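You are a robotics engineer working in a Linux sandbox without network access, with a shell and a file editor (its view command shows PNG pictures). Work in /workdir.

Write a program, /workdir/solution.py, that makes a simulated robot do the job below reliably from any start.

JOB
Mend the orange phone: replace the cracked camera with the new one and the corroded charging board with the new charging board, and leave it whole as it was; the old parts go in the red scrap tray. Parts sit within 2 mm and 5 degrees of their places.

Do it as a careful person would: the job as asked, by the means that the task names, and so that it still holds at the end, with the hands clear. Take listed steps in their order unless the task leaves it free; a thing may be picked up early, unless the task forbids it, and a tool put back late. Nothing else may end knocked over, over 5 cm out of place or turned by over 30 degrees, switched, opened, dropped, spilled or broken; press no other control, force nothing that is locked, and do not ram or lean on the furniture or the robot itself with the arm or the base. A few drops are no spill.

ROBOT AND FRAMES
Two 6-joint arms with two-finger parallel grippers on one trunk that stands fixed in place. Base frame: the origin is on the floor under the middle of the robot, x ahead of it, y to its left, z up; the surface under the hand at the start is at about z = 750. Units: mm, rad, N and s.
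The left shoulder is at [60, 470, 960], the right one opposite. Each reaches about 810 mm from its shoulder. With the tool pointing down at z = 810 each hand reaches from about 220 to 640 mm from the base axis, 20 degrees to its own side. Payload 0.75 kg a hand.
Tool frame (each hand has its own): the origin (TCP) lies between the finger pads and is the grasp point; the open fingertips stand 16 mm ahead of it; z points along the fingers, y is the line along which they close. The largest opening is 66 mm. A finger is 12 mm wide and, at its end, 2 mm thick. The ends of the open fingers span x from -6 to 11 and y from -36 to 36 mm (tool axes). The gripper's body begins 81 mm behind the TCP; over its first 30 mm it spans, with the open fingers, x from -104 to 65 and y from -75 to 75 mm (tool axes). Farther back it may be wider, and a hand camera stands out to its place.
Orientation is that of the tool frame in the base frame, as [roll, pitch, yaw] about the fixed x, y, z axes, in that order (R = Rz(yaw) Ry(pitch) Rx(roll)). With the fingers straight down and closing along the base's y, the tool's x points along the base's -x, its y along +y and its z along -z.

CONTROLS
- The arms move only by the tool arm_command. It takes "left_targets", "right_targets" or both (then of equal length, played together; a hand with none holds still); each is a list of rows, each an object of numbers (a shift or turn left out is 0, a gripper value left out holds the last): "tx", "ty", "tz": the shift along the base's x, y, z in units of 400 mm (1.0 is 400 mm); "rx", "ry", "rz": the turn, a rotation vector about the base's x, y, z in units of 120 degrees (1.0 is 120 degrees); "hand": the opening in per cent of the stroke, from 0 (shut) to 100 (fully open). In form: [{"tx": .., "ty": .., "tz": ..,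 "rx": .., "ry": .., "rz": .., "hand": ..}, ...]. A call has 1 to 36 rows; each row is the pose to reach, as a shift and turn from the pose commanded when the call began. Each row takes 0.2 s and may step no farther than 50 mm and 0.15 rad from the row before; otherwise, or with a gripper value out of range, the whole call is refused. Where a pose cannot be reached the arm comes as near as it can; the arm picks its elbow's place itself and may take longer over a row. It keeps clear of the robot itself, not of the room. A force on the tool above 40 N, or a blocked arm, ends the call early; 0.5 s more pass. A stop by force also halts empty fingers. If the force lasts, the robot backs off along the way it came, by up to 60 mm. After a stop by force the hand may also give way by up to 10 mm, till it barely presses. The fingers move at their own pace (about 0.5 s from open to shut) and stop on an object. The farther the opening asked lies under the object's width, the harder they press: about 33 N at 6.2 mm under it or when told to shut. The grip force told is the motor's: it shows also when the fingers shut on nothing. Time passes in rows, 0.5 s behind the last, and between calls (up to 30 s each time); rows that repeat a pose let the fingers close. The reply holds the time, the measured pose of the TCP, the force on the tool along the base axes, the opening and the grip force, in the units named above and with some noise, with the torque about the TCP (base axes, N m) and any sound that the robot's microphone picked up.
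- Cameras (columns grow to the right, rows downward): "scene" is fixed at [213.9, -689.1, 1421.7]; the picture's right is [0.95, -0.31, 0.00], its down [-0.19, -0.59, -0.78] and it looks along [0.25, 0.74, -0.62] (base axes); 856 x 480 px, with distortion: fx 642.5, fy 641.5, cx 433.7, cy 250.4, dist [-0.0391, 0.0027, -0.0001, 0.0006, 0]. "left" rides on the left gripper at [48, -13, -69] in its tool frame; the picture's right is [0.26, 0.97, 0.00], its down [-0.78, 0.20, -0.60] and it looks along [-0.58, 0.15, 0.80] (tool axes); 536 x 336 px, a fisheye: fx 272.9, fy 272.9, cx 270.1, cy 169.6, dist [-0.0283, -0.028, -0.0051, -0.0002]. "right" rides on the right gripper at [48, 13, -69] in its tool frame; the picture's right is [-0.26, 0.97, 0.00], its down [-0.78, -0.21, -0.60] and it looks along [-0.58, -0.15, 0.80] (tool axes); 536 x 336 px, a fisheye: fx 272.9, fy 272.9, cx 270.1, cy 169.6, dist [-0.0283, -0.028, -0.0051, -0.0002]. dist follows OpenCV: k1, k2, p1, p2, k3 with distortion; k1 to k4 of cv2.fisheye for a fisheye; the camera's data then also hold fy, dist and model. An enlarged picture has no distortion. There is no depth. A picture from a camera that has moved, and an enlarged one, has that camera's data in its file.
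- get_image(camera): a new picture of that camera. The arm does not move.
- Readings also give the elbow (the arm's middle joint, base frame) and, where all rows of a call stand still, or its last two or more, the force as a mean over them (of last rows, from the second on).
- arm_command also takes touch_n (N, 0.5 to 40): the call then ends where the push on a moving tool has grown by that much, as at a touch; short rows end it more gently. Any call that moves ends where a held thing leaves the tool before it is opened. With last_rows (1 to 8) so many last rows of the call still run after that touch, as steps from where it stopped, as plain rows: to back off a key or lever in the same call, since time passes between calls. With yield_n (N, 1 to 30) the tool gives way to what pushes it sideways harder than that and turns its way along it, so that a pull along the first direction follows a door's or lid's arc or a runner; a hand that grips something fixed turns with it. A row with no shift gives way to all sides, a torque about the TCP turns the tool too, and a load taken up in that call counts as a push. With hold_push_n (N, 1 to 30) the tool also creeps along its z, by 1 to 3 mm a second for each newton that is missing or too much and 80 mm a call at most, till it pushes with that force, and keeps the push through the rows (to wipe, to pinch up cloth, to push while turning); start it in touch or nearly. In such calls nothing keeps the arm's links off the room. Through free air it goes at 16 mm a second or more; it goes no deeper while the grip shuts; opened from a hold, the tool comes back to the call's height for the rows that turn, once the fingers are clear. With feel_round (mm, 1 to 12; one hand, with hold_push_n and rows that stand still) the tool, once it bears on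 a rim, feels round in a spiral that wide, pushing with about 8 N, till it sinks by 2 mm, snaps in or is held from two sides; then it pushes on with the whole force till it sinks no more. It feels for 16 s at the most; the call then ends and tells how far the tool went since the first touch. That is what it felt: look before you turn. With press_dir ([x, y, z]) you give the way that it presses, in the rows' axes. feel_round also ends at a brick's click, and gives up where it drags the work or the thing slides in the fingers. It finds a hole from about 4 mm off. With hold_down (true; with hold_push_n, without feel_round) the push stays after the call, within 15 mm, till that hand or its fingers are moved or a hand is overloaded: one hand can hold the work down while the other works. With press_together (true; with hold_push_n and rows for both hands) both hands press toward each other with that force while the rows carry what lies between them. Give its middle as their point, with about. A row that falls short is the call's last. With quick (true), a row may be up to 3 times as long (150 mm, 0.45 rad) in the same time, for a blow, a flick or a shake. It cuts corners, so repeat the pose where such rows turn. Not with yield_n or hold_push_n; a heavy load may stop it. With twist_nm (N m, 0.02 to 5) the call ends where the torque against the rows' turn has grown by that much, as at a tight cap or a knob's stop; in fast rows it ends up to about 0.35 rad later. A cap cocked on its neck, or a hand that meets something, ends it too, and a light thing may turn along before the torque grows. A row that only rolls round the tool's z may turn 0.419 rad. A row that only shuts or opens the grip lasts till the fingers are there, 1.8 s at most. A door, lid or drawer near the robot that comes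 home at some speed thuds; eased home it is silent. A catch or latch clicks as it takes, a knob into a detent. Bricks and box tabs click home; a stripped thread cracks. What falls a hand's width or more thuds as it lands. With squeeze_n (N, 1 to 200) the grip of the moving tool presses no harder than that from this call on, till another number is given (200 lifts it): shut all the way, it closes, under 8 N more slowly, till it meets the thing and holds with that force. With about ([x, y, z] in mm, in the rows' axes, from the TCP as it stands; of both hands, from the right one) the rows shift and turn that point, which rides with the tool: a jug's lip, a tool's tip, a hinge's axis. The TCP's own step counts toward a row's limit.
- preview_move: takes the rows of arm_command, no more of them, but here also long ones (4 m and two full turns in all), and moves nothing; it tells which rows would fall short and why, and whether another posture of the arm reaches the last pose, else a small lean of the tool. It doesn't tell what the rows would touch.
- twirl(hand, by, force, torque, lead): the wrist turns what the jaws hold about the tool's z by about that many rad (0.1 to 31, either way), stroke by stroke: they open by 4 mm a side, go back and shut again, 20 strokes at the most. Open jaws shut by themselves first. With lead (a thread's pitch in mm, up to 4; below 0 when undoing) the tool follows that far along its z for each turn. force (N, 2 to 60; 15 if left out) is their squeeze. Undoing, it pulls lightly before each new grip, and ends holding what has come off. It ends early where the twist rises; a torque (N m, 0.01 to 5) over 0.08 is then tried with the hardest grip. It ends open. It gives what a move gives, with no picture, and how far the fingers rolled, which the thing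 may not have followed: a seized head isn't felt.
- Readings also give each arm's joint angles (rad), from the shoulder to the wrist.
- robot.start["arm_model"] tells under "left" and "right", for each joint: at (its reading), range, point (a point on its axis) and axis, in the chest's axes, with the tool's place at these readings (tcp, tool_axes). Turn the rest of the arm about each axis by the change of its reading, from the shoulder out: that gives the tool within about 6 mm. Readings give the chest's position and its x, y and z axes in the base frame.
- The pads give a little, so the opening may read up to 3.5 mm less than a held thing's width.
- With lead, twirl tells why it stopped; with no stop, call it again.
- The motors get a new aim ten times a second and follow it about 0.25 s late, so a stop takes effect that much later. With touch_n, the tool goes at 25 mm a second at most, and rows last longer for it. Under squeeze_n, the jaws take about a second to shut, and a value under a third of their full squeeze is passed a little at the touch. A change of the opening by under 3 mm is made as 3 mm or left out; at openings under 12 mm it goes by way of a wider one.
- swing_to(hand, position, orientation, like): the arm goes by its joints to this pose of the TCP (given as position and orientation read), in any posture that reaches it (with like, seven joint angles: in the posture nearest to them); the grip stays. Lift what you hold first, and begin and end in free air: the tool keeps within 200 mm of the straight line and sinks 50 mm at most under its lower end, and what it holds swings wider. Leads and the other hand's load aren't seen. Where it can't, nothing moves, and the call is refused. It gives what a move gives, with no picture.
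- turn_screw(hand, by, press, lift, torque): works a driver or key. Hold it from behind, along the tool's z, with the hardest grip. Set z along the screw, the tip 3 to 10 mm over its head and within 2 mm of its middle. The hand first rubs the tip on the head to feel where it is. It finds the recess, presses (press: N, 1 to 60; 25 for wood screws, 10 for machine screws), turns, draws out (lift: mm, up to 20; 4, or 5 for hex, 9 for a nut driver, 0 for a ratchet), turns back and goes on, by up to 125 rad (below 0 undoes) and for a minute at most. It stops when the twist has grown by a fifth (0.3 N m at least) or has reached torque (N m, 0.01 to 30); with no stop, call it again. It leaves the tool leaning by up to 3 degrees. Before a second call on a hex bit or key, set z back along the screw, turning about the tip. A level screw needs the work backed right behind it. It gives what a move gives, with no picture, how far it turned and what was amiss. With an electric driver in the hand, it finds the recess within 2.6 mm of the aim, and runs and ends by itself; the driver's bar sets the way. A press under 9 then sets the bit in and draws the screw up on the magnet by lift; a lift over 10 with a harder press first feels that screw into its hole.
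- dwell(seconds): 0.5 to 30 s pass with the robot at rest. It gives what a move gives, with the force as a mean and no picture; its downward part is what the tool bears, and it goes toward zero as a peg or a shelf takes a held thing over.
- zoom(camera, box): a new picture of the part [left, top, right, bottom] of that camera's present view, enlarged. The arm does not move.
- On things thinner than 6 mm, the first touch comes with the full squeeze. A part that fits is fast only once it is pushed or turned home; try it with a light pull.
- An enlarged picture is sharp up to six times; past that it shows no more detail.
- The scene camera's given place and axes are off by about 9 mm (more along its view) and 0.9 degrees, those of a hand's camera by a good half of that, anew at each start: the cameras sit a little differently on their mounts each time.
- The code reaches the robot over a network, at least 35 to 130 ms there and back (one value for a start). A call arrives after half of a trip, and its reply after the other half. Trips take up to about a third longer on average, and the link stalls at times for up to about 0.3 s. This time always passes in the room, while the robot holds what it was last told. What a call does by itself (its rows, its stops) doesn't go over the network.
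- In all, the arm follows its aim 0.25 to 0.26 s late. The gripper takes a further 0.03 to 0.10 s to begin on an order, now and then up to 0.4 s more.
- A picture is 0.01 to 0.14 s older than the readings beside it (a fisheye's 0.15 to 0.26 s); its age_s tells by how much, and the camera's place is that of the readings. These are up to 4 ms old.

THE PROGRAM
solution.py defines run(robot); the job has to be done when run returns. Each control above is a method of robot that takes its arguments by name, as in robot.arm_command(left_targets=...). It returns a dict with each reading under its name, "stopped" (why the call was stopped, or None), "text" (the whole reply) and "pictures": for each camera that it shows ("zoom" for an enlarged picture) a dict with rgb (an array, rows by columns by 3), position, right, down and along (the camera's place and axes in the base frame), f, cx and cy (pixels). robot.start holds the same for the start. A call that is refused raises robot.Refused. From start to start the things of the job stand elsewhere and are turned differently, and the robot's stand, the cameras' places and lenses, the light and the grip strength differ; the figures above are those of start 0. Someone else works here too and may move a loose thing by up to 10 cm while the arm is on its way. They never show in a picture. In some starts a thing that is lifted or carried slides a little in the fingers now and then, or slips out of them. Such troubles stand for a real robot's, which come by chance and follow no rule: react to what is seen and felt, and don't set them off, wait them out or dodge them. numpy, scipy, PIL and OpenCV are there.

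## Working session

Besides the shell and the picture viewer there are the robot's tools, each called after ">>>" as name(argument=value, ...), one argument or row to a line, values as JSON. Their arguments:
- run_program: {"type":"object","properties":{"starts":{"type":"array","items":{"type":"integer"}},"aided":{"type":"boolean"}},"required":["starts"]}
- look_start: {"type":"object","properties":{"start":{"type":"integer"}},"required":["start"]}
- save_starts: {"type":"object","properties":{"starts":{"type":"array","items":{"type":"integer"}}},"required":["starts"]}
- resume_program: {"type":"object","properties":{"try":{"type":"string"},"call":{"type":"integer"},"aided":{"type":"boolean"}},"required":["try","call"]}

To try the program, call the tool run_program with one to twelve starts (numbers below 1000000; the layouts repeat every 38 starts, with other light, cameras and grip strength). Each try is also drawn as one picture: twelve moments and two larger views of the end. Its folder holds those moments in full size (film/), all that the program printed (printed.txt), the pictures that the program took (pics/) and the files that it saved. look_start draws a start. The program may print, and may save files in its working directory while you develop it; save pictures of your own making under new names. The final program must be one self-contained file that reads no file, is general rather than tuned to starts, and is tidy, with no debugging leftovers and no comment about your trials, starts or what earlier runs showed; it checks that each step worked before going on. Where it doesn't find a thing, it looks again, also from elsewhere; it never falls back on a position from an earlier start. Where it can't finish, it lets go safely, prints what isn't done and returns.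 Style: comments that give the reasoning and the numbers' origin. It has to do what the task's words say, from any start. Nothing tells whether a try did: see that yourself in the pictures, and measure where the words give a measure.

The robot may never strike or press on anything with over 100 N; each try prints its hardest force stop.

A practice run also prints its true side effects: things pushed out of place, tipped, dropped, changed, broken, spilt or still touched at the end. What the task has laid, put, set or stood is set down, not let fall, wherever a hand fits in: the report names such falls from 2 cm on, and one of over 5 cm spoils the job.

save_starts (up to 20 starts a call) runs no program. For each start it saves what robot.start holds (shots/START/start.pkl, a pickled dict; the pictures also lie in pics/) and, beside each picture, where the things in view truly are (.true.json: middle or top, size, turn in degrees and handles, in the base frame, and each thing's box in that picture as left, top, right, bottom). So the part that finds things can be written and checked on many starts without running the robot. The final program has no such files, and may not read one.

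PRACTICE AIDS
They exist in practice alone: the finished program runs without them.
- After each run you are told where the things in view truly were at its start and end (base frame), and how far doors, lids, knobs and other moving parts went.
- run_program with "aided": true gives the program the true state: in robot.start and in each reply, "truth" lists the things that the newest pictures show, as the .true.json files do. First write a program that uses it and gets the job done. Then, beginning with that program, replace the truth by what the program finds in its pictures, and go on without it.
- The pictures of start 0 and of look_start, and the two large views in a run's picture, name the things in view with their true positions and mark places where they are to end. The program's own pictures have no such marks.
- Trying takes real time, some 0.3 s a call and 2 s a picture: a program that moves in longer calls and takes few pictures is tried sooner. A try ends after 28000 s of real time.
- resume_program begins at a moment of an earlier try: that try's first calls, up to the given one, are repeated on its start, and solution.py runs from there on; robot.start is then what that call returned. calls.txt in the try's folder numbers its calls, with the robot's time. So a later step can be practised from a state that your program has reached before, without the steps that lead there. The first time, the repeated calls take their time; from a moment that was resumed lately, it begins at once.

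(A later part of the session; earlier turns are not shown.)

```bash
cd /workdir && wc -l src/*.py && cat src/a_head.py && cat dev/build.py
```

```text
   98 src/a_head.py
  208 src/c_vision.py
  221 src/c_wshapes.py
   93 src/c_xmodel.py
  273 src/d_arm.py
  123 src/e_hand.py
  665 src/f_job.py
 1681 total
"""Mend the orange phone."""
import copy

import cv2
import numpy as np
from scipy.optimize import least_squares
from scipy.spatial import ConvexHull
from scipy.spatial.transform import Rotation


class Mishap(Exception):
    """Something went wrong that a new attempt may put right."""


class Trouble(Exception):
    """A step did not work and could not be put right."""


# ---------------------------------------------------------------- poses

inv = np.linalg.inv
norm = np.linalg.norm
DEG = np.pi / 180
DOWN = np.diag([-1.0, 1.0, -1.0])  # tool axes with the fingers straight down


def rot(vector):
    return cv2.Rodrigues(np.array(vector, float))[0]


def rotvec(matrix):
    return Rotation.from_matrix(matrix[:3, :3]).as_rotvec()


def pose(place=(0, 0, 0), axes=np.eye(3)):
    matrix = np.eye(4)
    matrix[:3, :3], matrix[:3, 3] = axes, place
    return matrix


def flat(x, y, z, yaw=0.0):
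    return pose((x, y, z), rot((0, 0, yaw)))


def small(six):
    """The pose for a shift and a rotation vector."""
    return pose(six[:3], rot(six[3:]))


def six(matrix):
    return np.r_[matrix[:3, 3], rotvec(matrix)]


def gap(goal, now):
    """Shift and turn from one pose to another, in the axes that both are given in."""
    return np.r_[goal[:3, 3] - now[:3, 3], rotvec(goal[:3, :3] @ now[:3, :3].T)]


def shifted(start, by):
    """The pose moved by a shift (and a turn about its own origin)."""
    by = np.r_[by, 0, 0, 0][:6]
    return pose(start[:3, 3] + by[:3], rot(by[3:]) @ start[:3, :3])


def carry(matrix, points):
    return np.asarray(points, float) @ matrix[:3, :3].T + matrix[:3, 3]


def yaw_of(matrix):
    return np.arctan2(matrix[1, 0], matrix[0, 0])


def heading_of(tools):
    """The way a hand's camera faces, which is the tool's -x."""
    return np.arctan2(-tools[..., 1, 0], -tools[..., 0, 0])


def tilt_of(matrix):
    return np.arccos(np.clip(matrix[2, 2], -1, 1))


def unit(vectors):
    return vectors / np.maximum(norm(vectors, axis=-1, keepdims=True), 1e-9)


def lattice(middle, half, step):
    """Level points in rows and columns round a middle."""
    steps = step * np.arange(-(half // step), half // step + 1)
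    return np.stack(np.meshgrid(steps, steps, [0]), -1).reshape(-1, 3) + middle


def spread(mm, degrees):
    """Standard deviations of a pose: one or three values each for shift and turn."""
    return np.r_[np.broadcast_to(mm, 3), np.broadcast_to(degrees, 3) * DEG].astype(float)


def note(*what):  #DEV
    pass  #DEV
"""build.py final | build.py dev [checkpoint.pkl] | build.py EXPERIMENT.py [checkpoint.pkl]"""
import sys,glob,re,base64,zlib
src=''.join(open(f).read() for f in sorted(glob.glob('/workdir/src/*.py')))
if sys.argv[1]=='final':
    out='\n'.join(l for l in src.split('\n') if not l.endswith('#DEV')); out=re.sub(r'\n{4,}','\n\n\n',out)
else:
    out=src.replace('def run(robot):','def main(robot):')+open('/workdir/dev/harness.py').read()+(open(sys.argv[1]).read() if sys.argv[1]!='dev' else '')
    if len(sys.argv)>2:
        out+='\nSTATE=%r\nCALLS[0]=%s\n'%(base64.b64encode(zlib.compress(open(sys.argv[2],'rb').read())),re.search(r'ck_(\d+)',sys.argv[2]).group(1))
open('/workdir/solution.py','w').write(out); open('/workdir/dev/lib.py','w').write(src)
compile(out,'solution.py','exec')
```

```bash
cd /workdir && sed -n 1,420p src/f_job.py
```

```text
# ---------------------------------------------------------------- the parts and how they are held

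class Grip:
    """A way to hold a part: the frame between the fingertips and the tool's pose, in the part's frame.

    Without a width, it is a way to touch the part with the fingers shut.
    """

    def __init__(self, frame, width, lean, cost):
        self.frame, self.width, self.cost = frame, width, cost
        self.opening = min(STROKE, width + 7) if width else 0
        # A leaning fingertip holds near its lower corner, and that corner must not go any deeper.
        axes = facing(0, lean)
        touch = axes @ (TIPS + (0.14 * lean / DEG, 0, 0))
        self.tool = frame @ pose((-touch[0], 0, -(axes @ (TIPS + (5, 0, 0)))[2]), axes)


class Part:
    """A thing of the job and where it was last seen."""

    def __init__(self, name, shape, sides=(), least=0.65):
        """Each of the sides to hold it by is (x, y, z, yaw, width, cost). Least is the share of edges that shows it."""
        self.name, self.shape, self.least = name, shape, least
        self.grips = [Grip(flat(x, y, z, (yaw + flip) * DEG), width, lean * DEG, cost)
                      for x, y, z, yaw, width, cost in sides for flip in (0, 180) for lean in (0, 6, 12, 18, 24)]
        self.touches = [Grip(flat(x, y, shape.top, yaw * DEG), None, lean * DEG, cost)
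                        for x, y, *_, cost in sides for yaw in range(0, 360, 30) for lean in (0, 12, 24)]
        self.place = None
        self.sure = False  # it has been measured where it lies
        self.sightings = []  # (share of edges, pose) while it is being sought

    def accept(self):
        """Take the best sighting for the part's place."""
        if not self.sightings:
            raise Trouble(f"the {self.name} is nowhere to be seen")
        self.place, self.sure, self.sightings = max(self.sightings, key=lambda s: s[0])[1], True, []

    @property
    def middle(self):
        return carry(self.place, self.shape.foot)


# The tips go to about 2 mm over a part's underside, so they stay clear of what it lies on. The
# first sides are those that leave room in the phone; the others serve where these are blocked.
BACK_SIDES = [(0, 0, 35.3, 0, 64, 0), (-25, 0, 35.3, 0, 64, 4), (25, 0, 35.3, 0, 64, 4)]
BATTERY_SIDES = [(-5, 0, 35, 0, 54, 0), (-22, 0, 35, 0, 54, 4), (12, 0, 35, 0, 54, 4), (-5, 0, 35, 90, 62, 5)]
SPEAKER_SIDES = [(-50.7, 0, 35, 0, 58, 0), *((-50.7, y, 35, 90, 26, 4 + abs(y) / 10) for y in (0, -18, 18))]
COVER_SIDES = [(46, 0, 35, 0, 58, 0), *((46, y, 35, 90, 36, 4 + abs(y) / 10) for y in (0, -18, 18))]
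CAMERA_SIDES = [(51, 17, 34.4, 0, 12, 0), (51, 17, 34.4, 90, 12, 1)]
BOARD_SIDES = [(-48, 0, 34.4, 0, 20, 0)]  # by its steel can


# ---------------------------------------------------------------- the job

ASIDE, BETWEEN, SCRAP, SEAT = "aside", "down on the way", "in the scrap tray", "in the phone"
TRAY_FLOOR, PAD, PEDESTAL = 4.0, 2.4, 11.0  # heights; the new parts wait on pedestals on a pad
LEVELS = (0.0, PAD, PEDESTAL)
CLEARLY = 0.73  # from two sides a part shows 0.8 to 1 of its edges, and what only resembles it 0.3 to 0.7
NEAR = spread((0.8, 0.6, 1.5), (0.8, 0.8, 0.5))
ROUND = spread((1.6, 1.6, 0.8), 1.5)  # of the fingers round a part, whose sides are 3 mm high
FINE = spread((0.3, 0.3, 0.9), (0.5, 0.5, 0.25))  # a seat draws a part in from 1.4 mm and 1 degree
BENCH = ((450, -120), (450, 30), (450, -270), (330, -120), (330, 100), (330, -330), (570, -150))  # places to look at
VOTES = 4  # the most that old pictures count for or against bare mat, since things may be moved
DRAG = 25.0  # how far a part is drawn at a time
RELAY = 5.0  # what it is worth, in an arm's strain, not to set a part down on the way


class Job:
    def __init__(self, robot):
        self.robot = robot
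        self.sounds = []  # a part "snap"s as it clicks in and "pop"s as it comes out
        self.unexplained = 0  # pops that no pressing has undone
        self.hands = Hand(robot, "right", self.sounds), Hand(robot, "left", self.sounds)
        self.hand = None  # the one at work; the other is parked
        self.back = Part("phone back", BACK, BACK_SIDES)
        self.battery = Part("battery", BATTERY, BATTERY_SIDES, 0.55)
        self.speaker = Part("speaker housing", SPEAKER, SPEAKER_SIDES, 0.55)
        self.cover = Part("mainboard cover", COVER, COVER_SIDES, 0.55)
        self.old_camera = Part("cracked camera", CAMERA, CAMERA_SIDES, 0.55)
        self.new_camera = Part("new camera", CAMERA, CAMERA_SIDES)
        self.old_board = Part("corroded charging board", BOARD, BOARD_SIDES, 0.42)
        self.new_board = Part("new charging board", BOARD, BOARD_SIDES, 0.55)
        self.tray = Part("scrap tray", TRAY, least=0.55)
        self.inside = [self.battery, self.speaker, self.cover, self.old_camera, self.old_board]
        self.parts = [self.back, *self.inside, self.new_camera, self.new_board, self.tray]
        self.phone = None  # the pose of the phone, and so of every part that sits in it
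        self.load = self.grip = self.hold = None  # the part in the hand, and its pose in the tool's frame
        self.mat = np.zeros((600, 600), int)  # the pictures' votes for bare mat, in squares of 2 mm

    # -- looking

    def scene(self, without=None):
        """The models of all that is known, as (shape, pose)."""
        if self.load:
            self.load.place = self.hand.tool @ self.hold
        things = [(part.shape, part.place) for part in self.parts if part.place is not None and part is not without]
        return things + [(shape, self.phone) for shape in (HOLDER, CHASSIS) if self.phone is not None]

    def look(self, point=None, radius=0.0):
        """Take a wide picture, and a closer one of what lies round a point, and locate the hand by them."""
        boxes = [WIDE] if point is None else [WIDE, self.hand.box(point, radius + 10)]
        scene = self.scene()
        views = self.hand.locate([thing for thing in scene if thing[1] is self.phone], scene, boxes)
        ground = lattice(views[0].pose[:3, 3] * (1, 1, 0), 260, 2)
        colours = views[0].without(scene + [views[0].fingers])[views[0].cells(carry(inv(views[0].pose), ground))]
        self.mat[self.squares(ground)] += np.where(is_mat(colours), 2, -1) * np.isfinite(colours[:, 0])
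        self.mat = np.clip(self.mat, -VOTES, VOTES)
        return views

    @staticmethod
    def squares(points):
        return tuple(np.moveaxis(np.clip((points[..., :2] + (200, 600)) / 2, 0, 599).astype(int), -1, 0))

    def use(self, hand):
        """Bring this hand over the mat, after parking the other."""
        if hand is self.hand:
            return
        if self.hand:
            self.hand.park()
            if not hand.looks:  # both arms stand on one base
                hand.errors[6:12] = self.hand.errors[6:12]
        self.hand = hand
        middle = np.array(BENCH[0] + (0,)) if self.phone is None else self.phone[:3, 3]
        for x, y in ((-80, 50), (-20, 80), (-120, 0), (-120, 100), (-80, -80), (0, 200), (-120, -200)):
            try:
                hand.enter(middle + (x, y * hand.sign, 0))
                self.look()
                return
            except Mishap as mishap:
                print(f"Looking from elsewhere: {mishap}")
        raise Trouble(f"the {hand.side} hand does not find the mat")

    def watch(self, point, radius, height, turn):
        """Look at a point from this height and side, with either hand. No views if that fails."""
        for hand in sorted(self.hands, key=lambda hand: hand is not self.hand):
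            if hand.gaze(point, height, turn * DEG) is not None:
                self.use(hand)
                tool = hand.gaze(point, height, turn * DEG)
                try:
                    if tool is not None:
                        self.travel(tool, STROKE)
                        return self.look(point, radius)
                except Mishap as mishap:
                    print(f"Looking from elsewhere: {mishap}")
                    break
        return []

    def taken(self, part, place):
        """Whether this place is that of the part's twin: the old and the new look alike."""
        return any(other.shape is part.shape and other is not part and other.place is not None
                   and norm((carry(place, part.shape.foot) - other.middle)[:2]) < 9 for other in self.parts)

    def spot(self, part, views, middle, radius):
        """The places, best first, at which these pictures seem to show the part."""
        shape, scene, fallen = part.shape, self.scene(part), part.place is not None and part is not self.tray
        raised = BACK.foot[2] if self.phone is None else PEDESTAL if part.place is None and part.grips else 0.0
        sigma = spread((2.5, 2.5, 0.5), (0.5, 0.5, 3 + 50 / shape.radius)) + spread((0, 0, 2), (5, 5, 0)) * fallen

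        def plausible(view, place):
            if part is self.tray:  # its outline alone is too like the pad's
                return is_red(view.sample(view.pixels(carry(inv(view.pose) @ place, 0.7 * shape.sole))[None])).mean() > 0.3
            return not self.taken(part, place)

        found = []
        for view in views:
            places = likely_places(view, shape, middle, radius, Relief(scene, middle), raised, fallen)
            for score, place in [p for p in places if plausible(view, p[1])][:5]:
                place, share = measure(views, scene, shape, place, sigma)
                note("spot", part, place, share, score)  #DEV
                if share > part.least - 0.05 and score > 0.35:
                    found.append((score + share, place))
        return [place for _, place in sorted(found, key=lambda f: -f[0])]

    def inspect(self, part, place):
        """Measure a part from two sides, which also gives its height. True if it is clearly there."""
        shape, views = part.shape, []
        middle = carry(place, shape.foot)
        for turn in (-25, 25, 0, -50):
            if len(views) < 2:
                views += self.watch(middle, shape.radius + 10, max(middle[2] + 25, 50, 1.2 * shape.radius), turn)[-1:]
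        if not views:
            return False
        scene = self.scene(part)
        guesses = [place] + self.spot(part, views[:1], middle, 25)[:2] + self.spot(part, views[1:], middle, 25)[:1]
        sight = middle - views[0].pose[:3, 3]
        guesses += [shifted(guess, sight * (level - carry(guess, shape.foot)[2]) / sight[2])
                    for guess in guesses[1:2] for level in (0, PEDESTAL) if part.grips and middle[2] < 15]
        sigma = spread(2, (4, 4, 3 + 30 / shape.radius))
        place, share = max((measure(views, scene, shape, guess, sigma) for guess in guesses), key=lambda m: m[1])
        if share < 0.85:  # a steep tilt takes a second go
            place, share = max((place, share), measure(views, scene, shape, place, sigma), key=lambda m: m[1])
        note("inspected", part, place, share)  #DEV
        # Nearly level and nearly at the height of something to lie on means that it lies on that.
        middle = carry(place, shape.foot)
        levels = (0,) if part is self.tray else (*LEVELS, Relief(scene, middle)(middle))
        level = min(levels, key=lambda level: abs(level - middle[2]))
        if part is self.tray or abs(level - middle[2]) < 1.4 and tilt_of(place) < 1.3 / shape.radius and level < 20:
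            place = flat(*middle[:2], level, yaw_of(place)) @ pose(-shape.foot)
            place, share = measure(views, scene, shape, place, spread((1, 1, 0.01), (0.01, 0.01, 2)))
        if shape is CAMERA:  # it looks the same from all four sides, so it has turned least
            quarters = np.round((yaw_of(self.phone if part.place is None else part.place) - yaw_of(place)) / (np.pi / 2))
            place = place @ flat(*shape.foot, quarters * np.pi / 2) @ pose(-shape.foot)
        if share >= part.least and not self.taken(part, place):
            part.sightings.append((share, place))
            if share >= CLEARLY:
                part.accept()
        return part.sure

    def search(self, parts, lookouts):
        """Look round these points, each from a given side, till all the parts are clearly seen."""
        for point, turn in lookouts:
            if not all(part.sure for part in parts):
                views = self.watch(point, 100, 100, turn)
                for part in parts:
                    if not part.sure:
                        any(self.inspect(part, place) for place in self.spot(part, views, point, 130)[:2])
        for part in parts:
            if not part.sure:
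                part.accept()

    def find(self, part):
        """Find a part that is not where it was: it may have fallen, or have been moved by 10 cm."""
        middle = part.middle * (1, 1, 0)
        ways = ((0, 0, 0), (0, 0, -45), (0, 0, 45), (-60, 0, 0), (0, -70, -40), (0, 70, 0), (50, 0, 30), (0, 0, -90))
        self.inspect(part, part.place)
        self.search([part], [(middle + (x, y, 0), turn) for x, y, turn in ways])

    def survey(self):
        """Find the phone, and everything else that the job needs before it is opened."""
        self.hands[1].park()
        self.use(self.hands[0])
        self.search([self.back], [(np.array([x, y, 0.0]), 0) for x, y in BENCH])
        # It is clamped level, at the height of its holder.
        place = flat(*self.back.middle[:2], 0, yaw_of(self.back.place))
        views = []
        for x, turn in ((-20, -60), (20, 0), (0, -30)):
            views += self.watch(carry(place, (x, 0, BACK.top)), BACK.radius, 65, turn)
        self.phone, share = measure(views, [], BACK, place, spread((1, 1, 0.001), (0.001, 0.001, 1)))
        note("phone", self.phone, share)  #DEV
        for part in [self.back, *self.inside]:
            part.place, part.sure = self.phone, True
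        around = ((-60, 140), (60, 140), (-150, 60), (-60, -140), (60, -140), (-150, -60), (-130, 200), (30, 220))
        lookouts = [(self.phone[:3, 3] + (x, y, 0), turn) for turn in (0, -35) for x, y in around]
        self.search([self.new_camera, self.new_board, self.tray], lookouts)

    def see(self, part, views=None, mm=2.5):
        """Measure a part again where it lies; it has not changed its height."""
        views = views or self.look(part.middle, part.shape.radius)
        sigma = spread((mm, mm, 0.05), (0.05, 0.05, mm * (0.6 + 12 / part.shape.radius)))
        place, share = measure(views, self.scene(part), part.shape, part.place, sigma)
        note("see", part, place, share)  #DEV
        if share >= part.least and not (part.place is self.phone and self.at_home(part, place)):
            part.place = place
        elif share < part.least and part.place is not self.phone:  # in the phone, glare on its steel can hide a part
            part.sure = False
            raise Mishap(f"the {part.name} is not where it was")

    def at_home(self, part, place, mm=0.8):
        """Whether this pose is the part's own in the phone, as far as pictures can tell."""
        foot = pose(part.shape.foot)
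        miss = gap(place @ foot, self.phone @ foot)
        return norm(miss[:3]) < mm and norm(miss[3:]) * part.shape.radius < mm

    def see_load(self, sigma=spread((0.4, 0.05, 0.25), (0.2, 0.3, 0.05))):
        """Measure how the part sits in the fingers, for it may have slid or turned between them.

        Their faces keep it centred and square, so it is free only in their plane.
        """
        part, hand, frame = self.load, self.hand, self.grip.frame
        if abs(hand.opening + 1.1 - self.grip.width) > 2:  # the pads give by 1.1 mm
            raise Mishap(f"the fingers have lost the {part.name}")
        views = self.look(carry(hand.tool, TIPS), part.shape.radius)
        scene = self.scene(part)
        place, share = measure(views, scene, part.shape, part.place, sigma, frame)
        if share < 0.85:
            slid = measure(views, scene, part.shape, part.place, spread((3, 0.05, 1.5), (1, 7, 0.05)), frame)
            if slid[1] > share + 0.12:
                place, share = slid
        note("load", part, place, share, six(inv(part.place @ frame) @ place @ frame))  #DEV
        if share > 0.4:
            self.hold = inv(hand.tool) @ place
        return views

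    # -- planning

    def spots(self, part, where):
        """The poses in which the part could be put there, and what each costs."""
        shape = part.shape
        if where == SEAT:
            return self.phone[None], np.zeros(1)
        if where == SCRAP:
            middle, extent, margins, turns = self.tray.middle + (0, 0, TRAY_FLOOR), (55, 5), (3, 6), 24
        else:
            middle, extent, margins, turns = self.phone[:3, 3], (255, 15), (7, 15), 12
        feet = lattice(middle, *extent)
        yaws = yaw_of(self.phone) + np.linspace(0, 2 * np.pi, turns, endpoint=False)
        places = np.repeat([flat(0, 0, 0, yaw) @ pose(-shape.foot) for yaw in yaws], len(feet), 0)
        feet = np.tile(feet, (turns, 1))
        places[:, :3, 3] += feet
        sole = np.vstack([(shape.sole - shape.foot) * size + shape.foot for size in (1, 0.7, 0.35)])
        points = np.einsum("kij,nj->kni", places[:, :3, :3], sole) + places[:, None, :3, 3]
        free, roomy = ((abs(Relief(self.scene(part), middle, margin)(points) - middle[2]) < 1).all(1) for margin in margins)
        if where == SCRAP:
            return places[free], (norm(feet - middle, axis=1) / 60 + 1.5 * ~roomy)[free]
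        # Bare mat, and not beyond the phone, where the hand would come near the leaflet.
        bare = cv2.morphologyEx((self.mat > 0).astype(np.uint8), cv2.MORPH_CLOSE, np.ones((4, 4), np.uint8))
        bare = cv2.erode(bare, np.ones((9, 9), np.uint8))
        free &= bare[self.squares(points)].all(1) & (feet[:, 0] < middle[0] + 50)
        cost = norm(feet - part.middle, axis=1) / 100 + 2 * ~roomy
        if where == ASIDE:  # what both hands reach is kept free for passing parts on
            cost += np.clip(720 - np.max([norm((feet - hand.shoulder)[:, :2], axis=1) for hand in self.hands], 0), 0, None) / 30
        return places[free], cost[free]

    def costs(self, part, hand, grips, places):
        """For each grip and each pose of the part: the arm's strain, and how tight it is for the fingers."""
        exact, roomy = (Relief(self.scene(part), part.middle, margin) for margin in (0, 4))
        costs = []
        for grip in grips:
            tools = places @ grip.tool
            cost = hand.strain(tools)
            within = np.isfinite(cost)
            points = np.einsum("kij,nj->kni", tools[within, :3, :3], hand_points(grip.opening)) + tools[within, None, :3, 3]
            graze = np.maximum(-exact.gap(points), 0)  # the soft arm bears a millimetre of that
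            cost[within] += np.where(graze > 1, np.inf, 8 * graze + np.clip(-roomy.gap(points), 0, 4) / 2)
            costs.append(cost + grip.cost / 2)
        return np.array(costs)

    def plan(self, part, where):
        """Choose hand, grip and goal, if there are any. Where no one grip will do, the goal is a stop on the mat."""
        def table(places):
            return np.array([self.costs(part, hand, part.grips, places) for hand in self.hands])

        start = table(part.place[None]) + np.array([hand is not self.hand for hand in self.hands])[:, None, None]
        goals, liking = self.spots(part, where)
        end = table(goals) + liking
        total = start + end
        if where != ASIDE and total.size and not total.min() < RELAY + start.min() + end.min():
            stops, liking = self.spots(part, BETWEEN)
            stop = table(stops)
            onward = (stop + end.min(2, keepdims=True)).min((0, 1)) + liking + RELAY
            if stops.size and not total.min() < (start + stop + onward).min():
                goals, total, where = stops, start + stop + onward, BETWEEN
        if not total.size or np.isinf(total.min()):
            return None
        hand, grip, goal = np.unravel_index(total.argmin(), total.shape)
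        note("plan", part, where, self.hands[hand].side, part.grips[grip], goals[goal], total.min())  #DEV
        return self.hands[hand], part.grips[grip], goals[goal], where

    # -- moving

    def travel(self, goal, opening=None):
        """Go to a pose over whatever lies between. A load is carried low, so that it cannot fall far."""
        hand, start = self.hand, self.hand.tool
        points, floor, clearance, pace = hand_points(max(hand.opening, opening or 0)), 55, 18, 25
        if self.load:
            points, floor, clearance, pace = np.vstack([points, carry(self.hold, self.load.shape.sole)]), 24, 9, 12
        turn = heading_of(goal) - heading_of(start)
        change = gap(shifted(goal, (0, 0, 0, 0, 0, -turn)), start)
        count = 1 + int(max(norm(change[:3]), 150 * abs(turn), 150 * norm(change[3:])) / pace)
        way = [shifted(shifted(start, change * k / count), (0, 0, 0, 0, 0, turn * k / count)) for k in range(count + 1)]
        relief = Relief(self.scene(self.load), (start[:3, 3] + goal[:3, 3]) / 2, pace - 2)
        lifts = np.array([max(0, clearance - relief.gap(p), floor - p[:, 2].min()) for p in (carry(tool, points) for tool in way)])
        lifts = (lifts - pace * abs(np.subtract.outer(range(count + 1), range(count + 1)))).max(1)  # no steeper than 45 degrees
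        way = [shifted(tool, (0, 0, lift)) for tool, lift in zip(way, lifts)]
        hand.move(way[0], *way, pace=1.5 * pace, opening=opening)
        if lifts[-1] > 2:
            hand.move(goal, pace=10)

    def over(self, place, height):
        """The tool's pose that puts the load this high over a place."""
        return shifted(place @ inv(self.hold), (0, 0, height))

    def height(self, place):
        """How high the load's middle is over where it would be at a place."""
        return (carry(self.hand.tool @ self.hold, self.load.shape.foot) - carry(place, self.load.shape.foot))[2]

    def pick(self, part, grip):
        hand = self.hand

        def over(height):
            return shifted(part.place @ grip.tool, height * part.place[:3, 2])

        self.travel(over(24), grip.opening)
        self.see(part)
        # The last way down is the shoulder's arc. It is centred where the tips pass the part's top
        # if they barely clear it, and otherwise near the end.
        depth, tight = part.shape.top - grip.frame[2, 3], grip.opening - grip.width < 5
        centred = depth if tight else 1.0
        for _ in range(4):
            hand.move(over(11), pace=5)
            self.see(part, mm=1)
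            poised = shifted(over(centred), (depth + 1.5 - centred) * hand.slant())
            hand.move(poised, pace=2)
            hand.settle(poised, NEAR * (0.7 if tight else 1), 6, slanted=True)
            hand.sink(gap(hand.tool, over(0))[2])
            note("down", gap(hand.tool, over(0)))  #DEV
            # If it stays higher than this, a fingertip has landed on the part.
            if gap(hand.tool, over(0))[2] < depth - 0.8 and hand.settle(over(0), ROUND, 4, free=False):
                break
        else:
            part.sure = False
            raise Mishap(f"the fingers do not get round the {part.name}")
        before = hand.tool
        hand.fingers(0)
        note("gripped", hand.opening, gap(hand.tool, before)[:3])  #DEV
        if abs(hand.opening + 1.1 - grip.width) > 2:
            part.sure = False
            raise Mishap(f"the fingers have missed the {part.name}")
        # The fingers have centred the part between them and turned it square. The jolt may have
        # moved the hand, most likely after they had it.
        miss = six(inv(before @ inv(grip.tool) @ grip.frame) @ part.place @ grip.frame) * (1, 0, 1, 1, 1, 0)
        self.load, self.grip, self.hold = part, grip, inv(grip.tool) @ grip.frame @ small(miss) @ inv(grip.frame)
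        jolt = abs(gap(hand.tool, before)) / 2
        self.see_load(spread((0.5 + norm(jolt[:2]), 0.1, 0.15 + jolt[2]), (0.2, 0.2, 0.1)))
        # The soft arm pulls with about 1 N for each millimetre that it lags, till the clips let go.
        low = hand.tool
        for pull in (8, 14, 22, 30):
            hand.move(shifted(low, (0, 0, pull)), pace=pull / 8, free=False)
```

```bash
cd /workdir && sed -n 420,665p src/f_job.py
```

```text
            hand.move(shifted(low, (0, 0, pull)), pace=pull / 8, free=False)
            if gap(hand.tool, low)[2] > 3:
                hand.move(shifted(low, (0, 0, 13)), pace=3)
                return self.see_load()
        self.let_go()
        raise Mishap(f"the {part.name} does not come out")

    def drag(self, part):
        """Draw a part that no grip gets round toward the open, with the shut fingertips on its top."""
        crowd, sole = Relief(self.scene(part), part.middle, 12), carry(part.place, part.shape.sole)
        way = min((DRAG * rot((0, 0, k * np.pi / 8))[0] for k in range(16)),
                  key=lambda way: crowd(sole + way * np.array([0.3, 0.6, 1, 1.5])[:, None, None]).mean())
        places = np.array([part.place, shifted(part.place, way)])
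        costs = np.array([self.costs(part, hand, part.touches, places).sum(1) for hand in self.hands])
        if part.place is self.phone or np.isinf(costs.min()):
            raise Trouble(f"there is no way to get hold of the {part.name}")
        hand, touch = np.unravel_index(costs.argmin(), costs.shape)
        hand, touch = self.hands[hand], part.touches[touch]
        note("DRAG", part.name, hand.side, way, touch.frame[:2, 3], costs.min())  #DEV
        self.use(hand)
        self.travel(shifted(part.place @ touch.tool, (0, 0, 20)), 0)
        self.see(part)
        top = part.place @ touch.tool
        part.sure = False
        hand.move(shifted(top, (0, 0, 4)), pace=4)
        hand.settle(shifted(top, (0, 0, 4)), spread(1.2, 1), 3)
        # The soft arm presses with 1 N for each millimetre, and follows the slope of a leaning part.
        drop = max(0, way @ part.place[:3, 2] / part.place[2, 2])
        hand.move(shifted(top, (0, 0, -3)), shifted(top, way - (0, 0, 3 + drop)), pace=2, free=False)
        note("dragged", gap(hand.tool, top)[:3], way, drop, hand.force)  #DEV
        part.place = shifted(part.place, gap(hand.tool, top)[:3])
        hand.move(shifted(hand.tool, (0, 0, 20)), pace=4, free=False)

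    def let_go(self):
        """Open the fingers and draw them up, slowly while they are beside the part."""
        self.scene()
        self.hand.fingers(self.grip.opening)
        self.load = None
        self.hand.move(*(shifted(self.hand.tool, (0, 0, z)) for z in (2, 4, 6, 9, 14, 22)))

    def lay(self, goal, where):
        hand, part = self.hand, self.load
        self.travel(self.over(goal, 24))
        views = self.see_load()
        if where == SCRAP:
            before = self.tray.place
            self.see(self.tray, views)
            goal = self.tray.place @ inv(before) @ goal
        hand.move(self.over(goal, 5), pace=6)
        hand.settle(self.over(goal, 5), spread(1.2, 1), 3)
        hand.move(self.over(goal, -0.7), pace=2, free=False)
        for _ in range(3):
            if self.height(goal) > 0.8:
                hand.sink(self.height(goal) + 0.5)
        height = self.height(goal)
        note("laid", height)  #DEV
        self.let_go()
        if abs(height) > 2:
            part.sure = False
            self.mat[self.squares(lattice(part.middle, 0.7 * part.shape.radius + 4, 1))] = -VOTES
            raise Mishap(f"the {part.name} has come to rest on something")
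        part.place = goal
        self.see(part)

    def seat(self):
        """Set the load in its place and push it home, aiming a little differently after each failure."""
        hand, part = self.hand, self.load
        self.travel(self.over(self.phone, 11))
        for attempt, nudge in enumerate(((0, 0), (0, 0), (0.9, 0), (-0.9, 0), (0, 0.9), (0, -0.9))):
            goal, snaps = shifted(self.phone, (*nudge, 0)), hand.sounds.count("snap")
            self.see_load()
            hand.move(self.over(goal, 7), pace=2)
            hand.settle(self.over(goal, 7), NEAR, 5)
            self.see_load()
            # It meets its clips 0.8 mm over its seat, and the last way down is the shoulder's arc.
            poised = shifted(self.over(goal, 0.8), 2 * hand.slant())
            hand.move(poised, pace=1.5, free=False)
            hand.settle(poised, FINE, 10, slanted=True)
            hand.sink(self.height(goal) + 1)
            note("sunk", part, hand.tool @ self.hold, attempt)  #DEV
            if hand.sounds.count("snap") == snaps:
                hand.bear((5, 9) if part is self.back else (5, 9, 14, 20))  # any harder, and it slides in the fingers
            if hand.sounds.count("snap") > snaps:
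                self.let_go()
                return self.confirm(part)
            self.see_load()
            if (part is self.back or attempt) and self.at_home(part, shifted(hand.tool @ self.hold, (0, 0, -0.8)), 1.3):
                self.let_go()
                if self.press(part):
                    return self.confirm(part)
                part.sure = False
                break
            hand.move(self.over(self.phone, 11), pace=2, free=False)
        raise Mishap(f"the {part.name} does not click in")

    def press(self, part):
        """Press with the shut fingertips on a part that lies in its place. True if it clicks."""
        hand, snaps = self.hand, self.hand.sounds.count("snap")
        grips = [grip for grip in part.grips if not grip.cost]
        grip = grips[np.argmin([hand.strain(self.phone @ grip.tool) for grip in grips])]
        top = shifted(self.phone @ grip.tool, (0, 0, part.shape.top - grip.frame[2, 3]))
        self.travel(shifted(top, (0, 0, 15)), 0)
        self.look()
        hand.move(shifted(top, (0, 0, 4)), pace=3)
        hand.settle(shifted(top, (0, 0, 4)), spread(1, 1), 3)
        hand.move(shifted(top, (0, 0, -1.5)), pace=1.5, free=False)
        if hand.sounds.count("snap") == snaps:
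            hand.bear((12, 20, 26, 32) if part is self.back else (9, 15, 22))
        hand.move(shifted(top, (0, 0, 20)), pace=4, free=False)
        hand.fingers(STROKE)
        return hand.sounds.count("snap") > snaps

    def confirm(self, part):
        """Check that a part which has clicked sits in its place."""
        part.place = self.phone
        self.see(part, mm=1)
        if not self.at_home(part, part.place, 1.6):
            part.sure = False
            raise Mishap(f"the {part.name} sits awry")
        part.place = self.phone

    def loose(self):
        """How many parts lie in the phone unclipped: each of the six that is out accounts for one pop."""
        out = 6 - sum(part.place is self.phone for part in self.parts)
        return self.sounds.count("pop") - self.sounds.count("snap") - out - self.unexplained

    def secure(self):
        """Press home what has popped out unasked, the last put in first. Pressing a lid presses what is under it."""
        under = {self.back: self.parts[1:], self.cover: [self.new_camera], self.speaker: [self.new_board]}
        hidden = []
        for part in (self.back, self.battery, self.speaker, self.cover, self.new_board, self.old_board, self.new_camera):
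            if part.place is self.phone and part not in hidden:
                hidden += under.get(part, [])
                if self.loose() > 0:
                    note("securing", part.name)  #DEV
                    self.use(min(self.hands, key=lambda hand: min(hand.strain(self.phone @ grip.tool) for grip in part.grips)))
                    if not self.press(part):
                        self.see(part)
                        if part.place is not self.phone:
                            part.sure = False
                            self.bring(part, SEAT)
        if self.back.place is not self.phone or self.loose() < 0:
            self.unexplained += self.loose()

    def put_down(self):
        """Lower the load on to whatever is under it, and let go."""
        part = self.load
        sole = carry(self.hand.tool @ self.hold, part.shape.sole)
        self.hand.move(shifted(self.hand.tool, (0, 0, -Relief(self.scene(part), sole[0]).gap(sole))), pace=3, free=False)
        self.let_go()
        part.sure = False

    def recover(self):
        """After a mishap: get into free air, and put down whatever is still in the hand."""
        hand = self.hand
        if self.load:
            hand.fingers(0)
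            if abs(hand.opening + 1.1 - self.grip.width) > 2:
                self.scene()
                self.load.sure, self.load = False, None
        if not self.load:
            hand.fingers(min(STROKE, hand.opening + 7))
        hand.move(shifted(hand.tool, (0, 0, min(8 if self.load else 25, 100 - hand.tool[2, 3]))), pace=3, free=False)
        hand.reset()
        if self.load:
            self.see_load()
            self.grip = copy.copy(self.grip)
            self.grip.tool = inv(self.hold)
            places, liking = self.spots(self.load, BETWEEN)
            costs = self.costs(self.load, hand, [self.grip], places)[0] + liking
            self.lay(places[costs.argmin()], BETWEEN) if np.isfinite(costs).any() else self.put_down()

    def arrived(self, part, where):
        if where == SEAT:
            return part.place is self.phone
        if where == ASIDE:
            return part.middle[2] < 1
        sole = carry(inv(self.tray.place) @ part.place, part.shape.sole)
        return bool((abs(sole) < (47, 59, TRAY.top)).all())

    def bring(self, part, where):
        """Get a part to where it belongs, taking up the work anew after each mishap."""
        shaken = False
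        for _ in range(16):
            try:
                if shaken:
                    self.recover()
                    shaken = False
                for thing in [self.tray] * (where == SCRAP) + [part]:
                    if not thing.sure:
                        self.find(thing)
                if where == SEAT:
                    self.secure()
                if self.arrived(part, where):
                    return
                plan = self.plan(part, where)
                if not plan:
                    self.drag(part)
                    continue
                hand, grip, goal, stage = plan
                self.use(hand)
                self.pick(part, grip)
                self.seat() if stage == SEAT else self.lay(goal, stage)
            except Mishap as mishap:
                print(f"Trying again: {mishap}")
                note("MISHAP", mishap)  #DEV
                shaken = True
        raise Trouble(f"the {part.name} could not be put {where}")

    def steps(self):
        """The leaflet's order: open the phone, change the camera, change the board, close it."""
        lids = [self.back, self.battery, self.speaker, self.cover]
        return ([(part, ASIDE) for part in lids]
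                + [(self.old_camera, SCRAP), (self.new_camera, SEAT), (self.old_board, SCRAP), (self.new_board, SEAT)]
                + [(part, SEAT) for part in lids[::-1]])

    def withdraw(self):
        """Put down what is still held, on the mat or else where it is, and take the hand away."""
        for unload in (self.recover, self.recover, self.put_down):
            try:
                if self.load:
                    unload()
                if self.hand:
                    self.hand.park()
                return
            except Mishap as mishap:
                print(f"While withdrawing: {mishap}")


def run(robot):
    job = Job(robot)
    steps = job.steps()
    try:
        job.survey()
        while steps:
            note("checkpoint", job, len(steps))  #DEV
            job.bring(*steps[0])
            steps.pop(0)
        if job.loose() > 0:
            job.bring(job.back, ASIDE)
            job.bring(job.back, SEAT)
        print("The phone is mended.")
    except (Trouble, Mishap) as trouble:
        print(f"Stopped: {trouble}. Not done: " + "; ".join(f"{part.name} {where}" for part, where in steps))
        note("STOPPED", trouble)  #DEV
    job.withdraw()
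```

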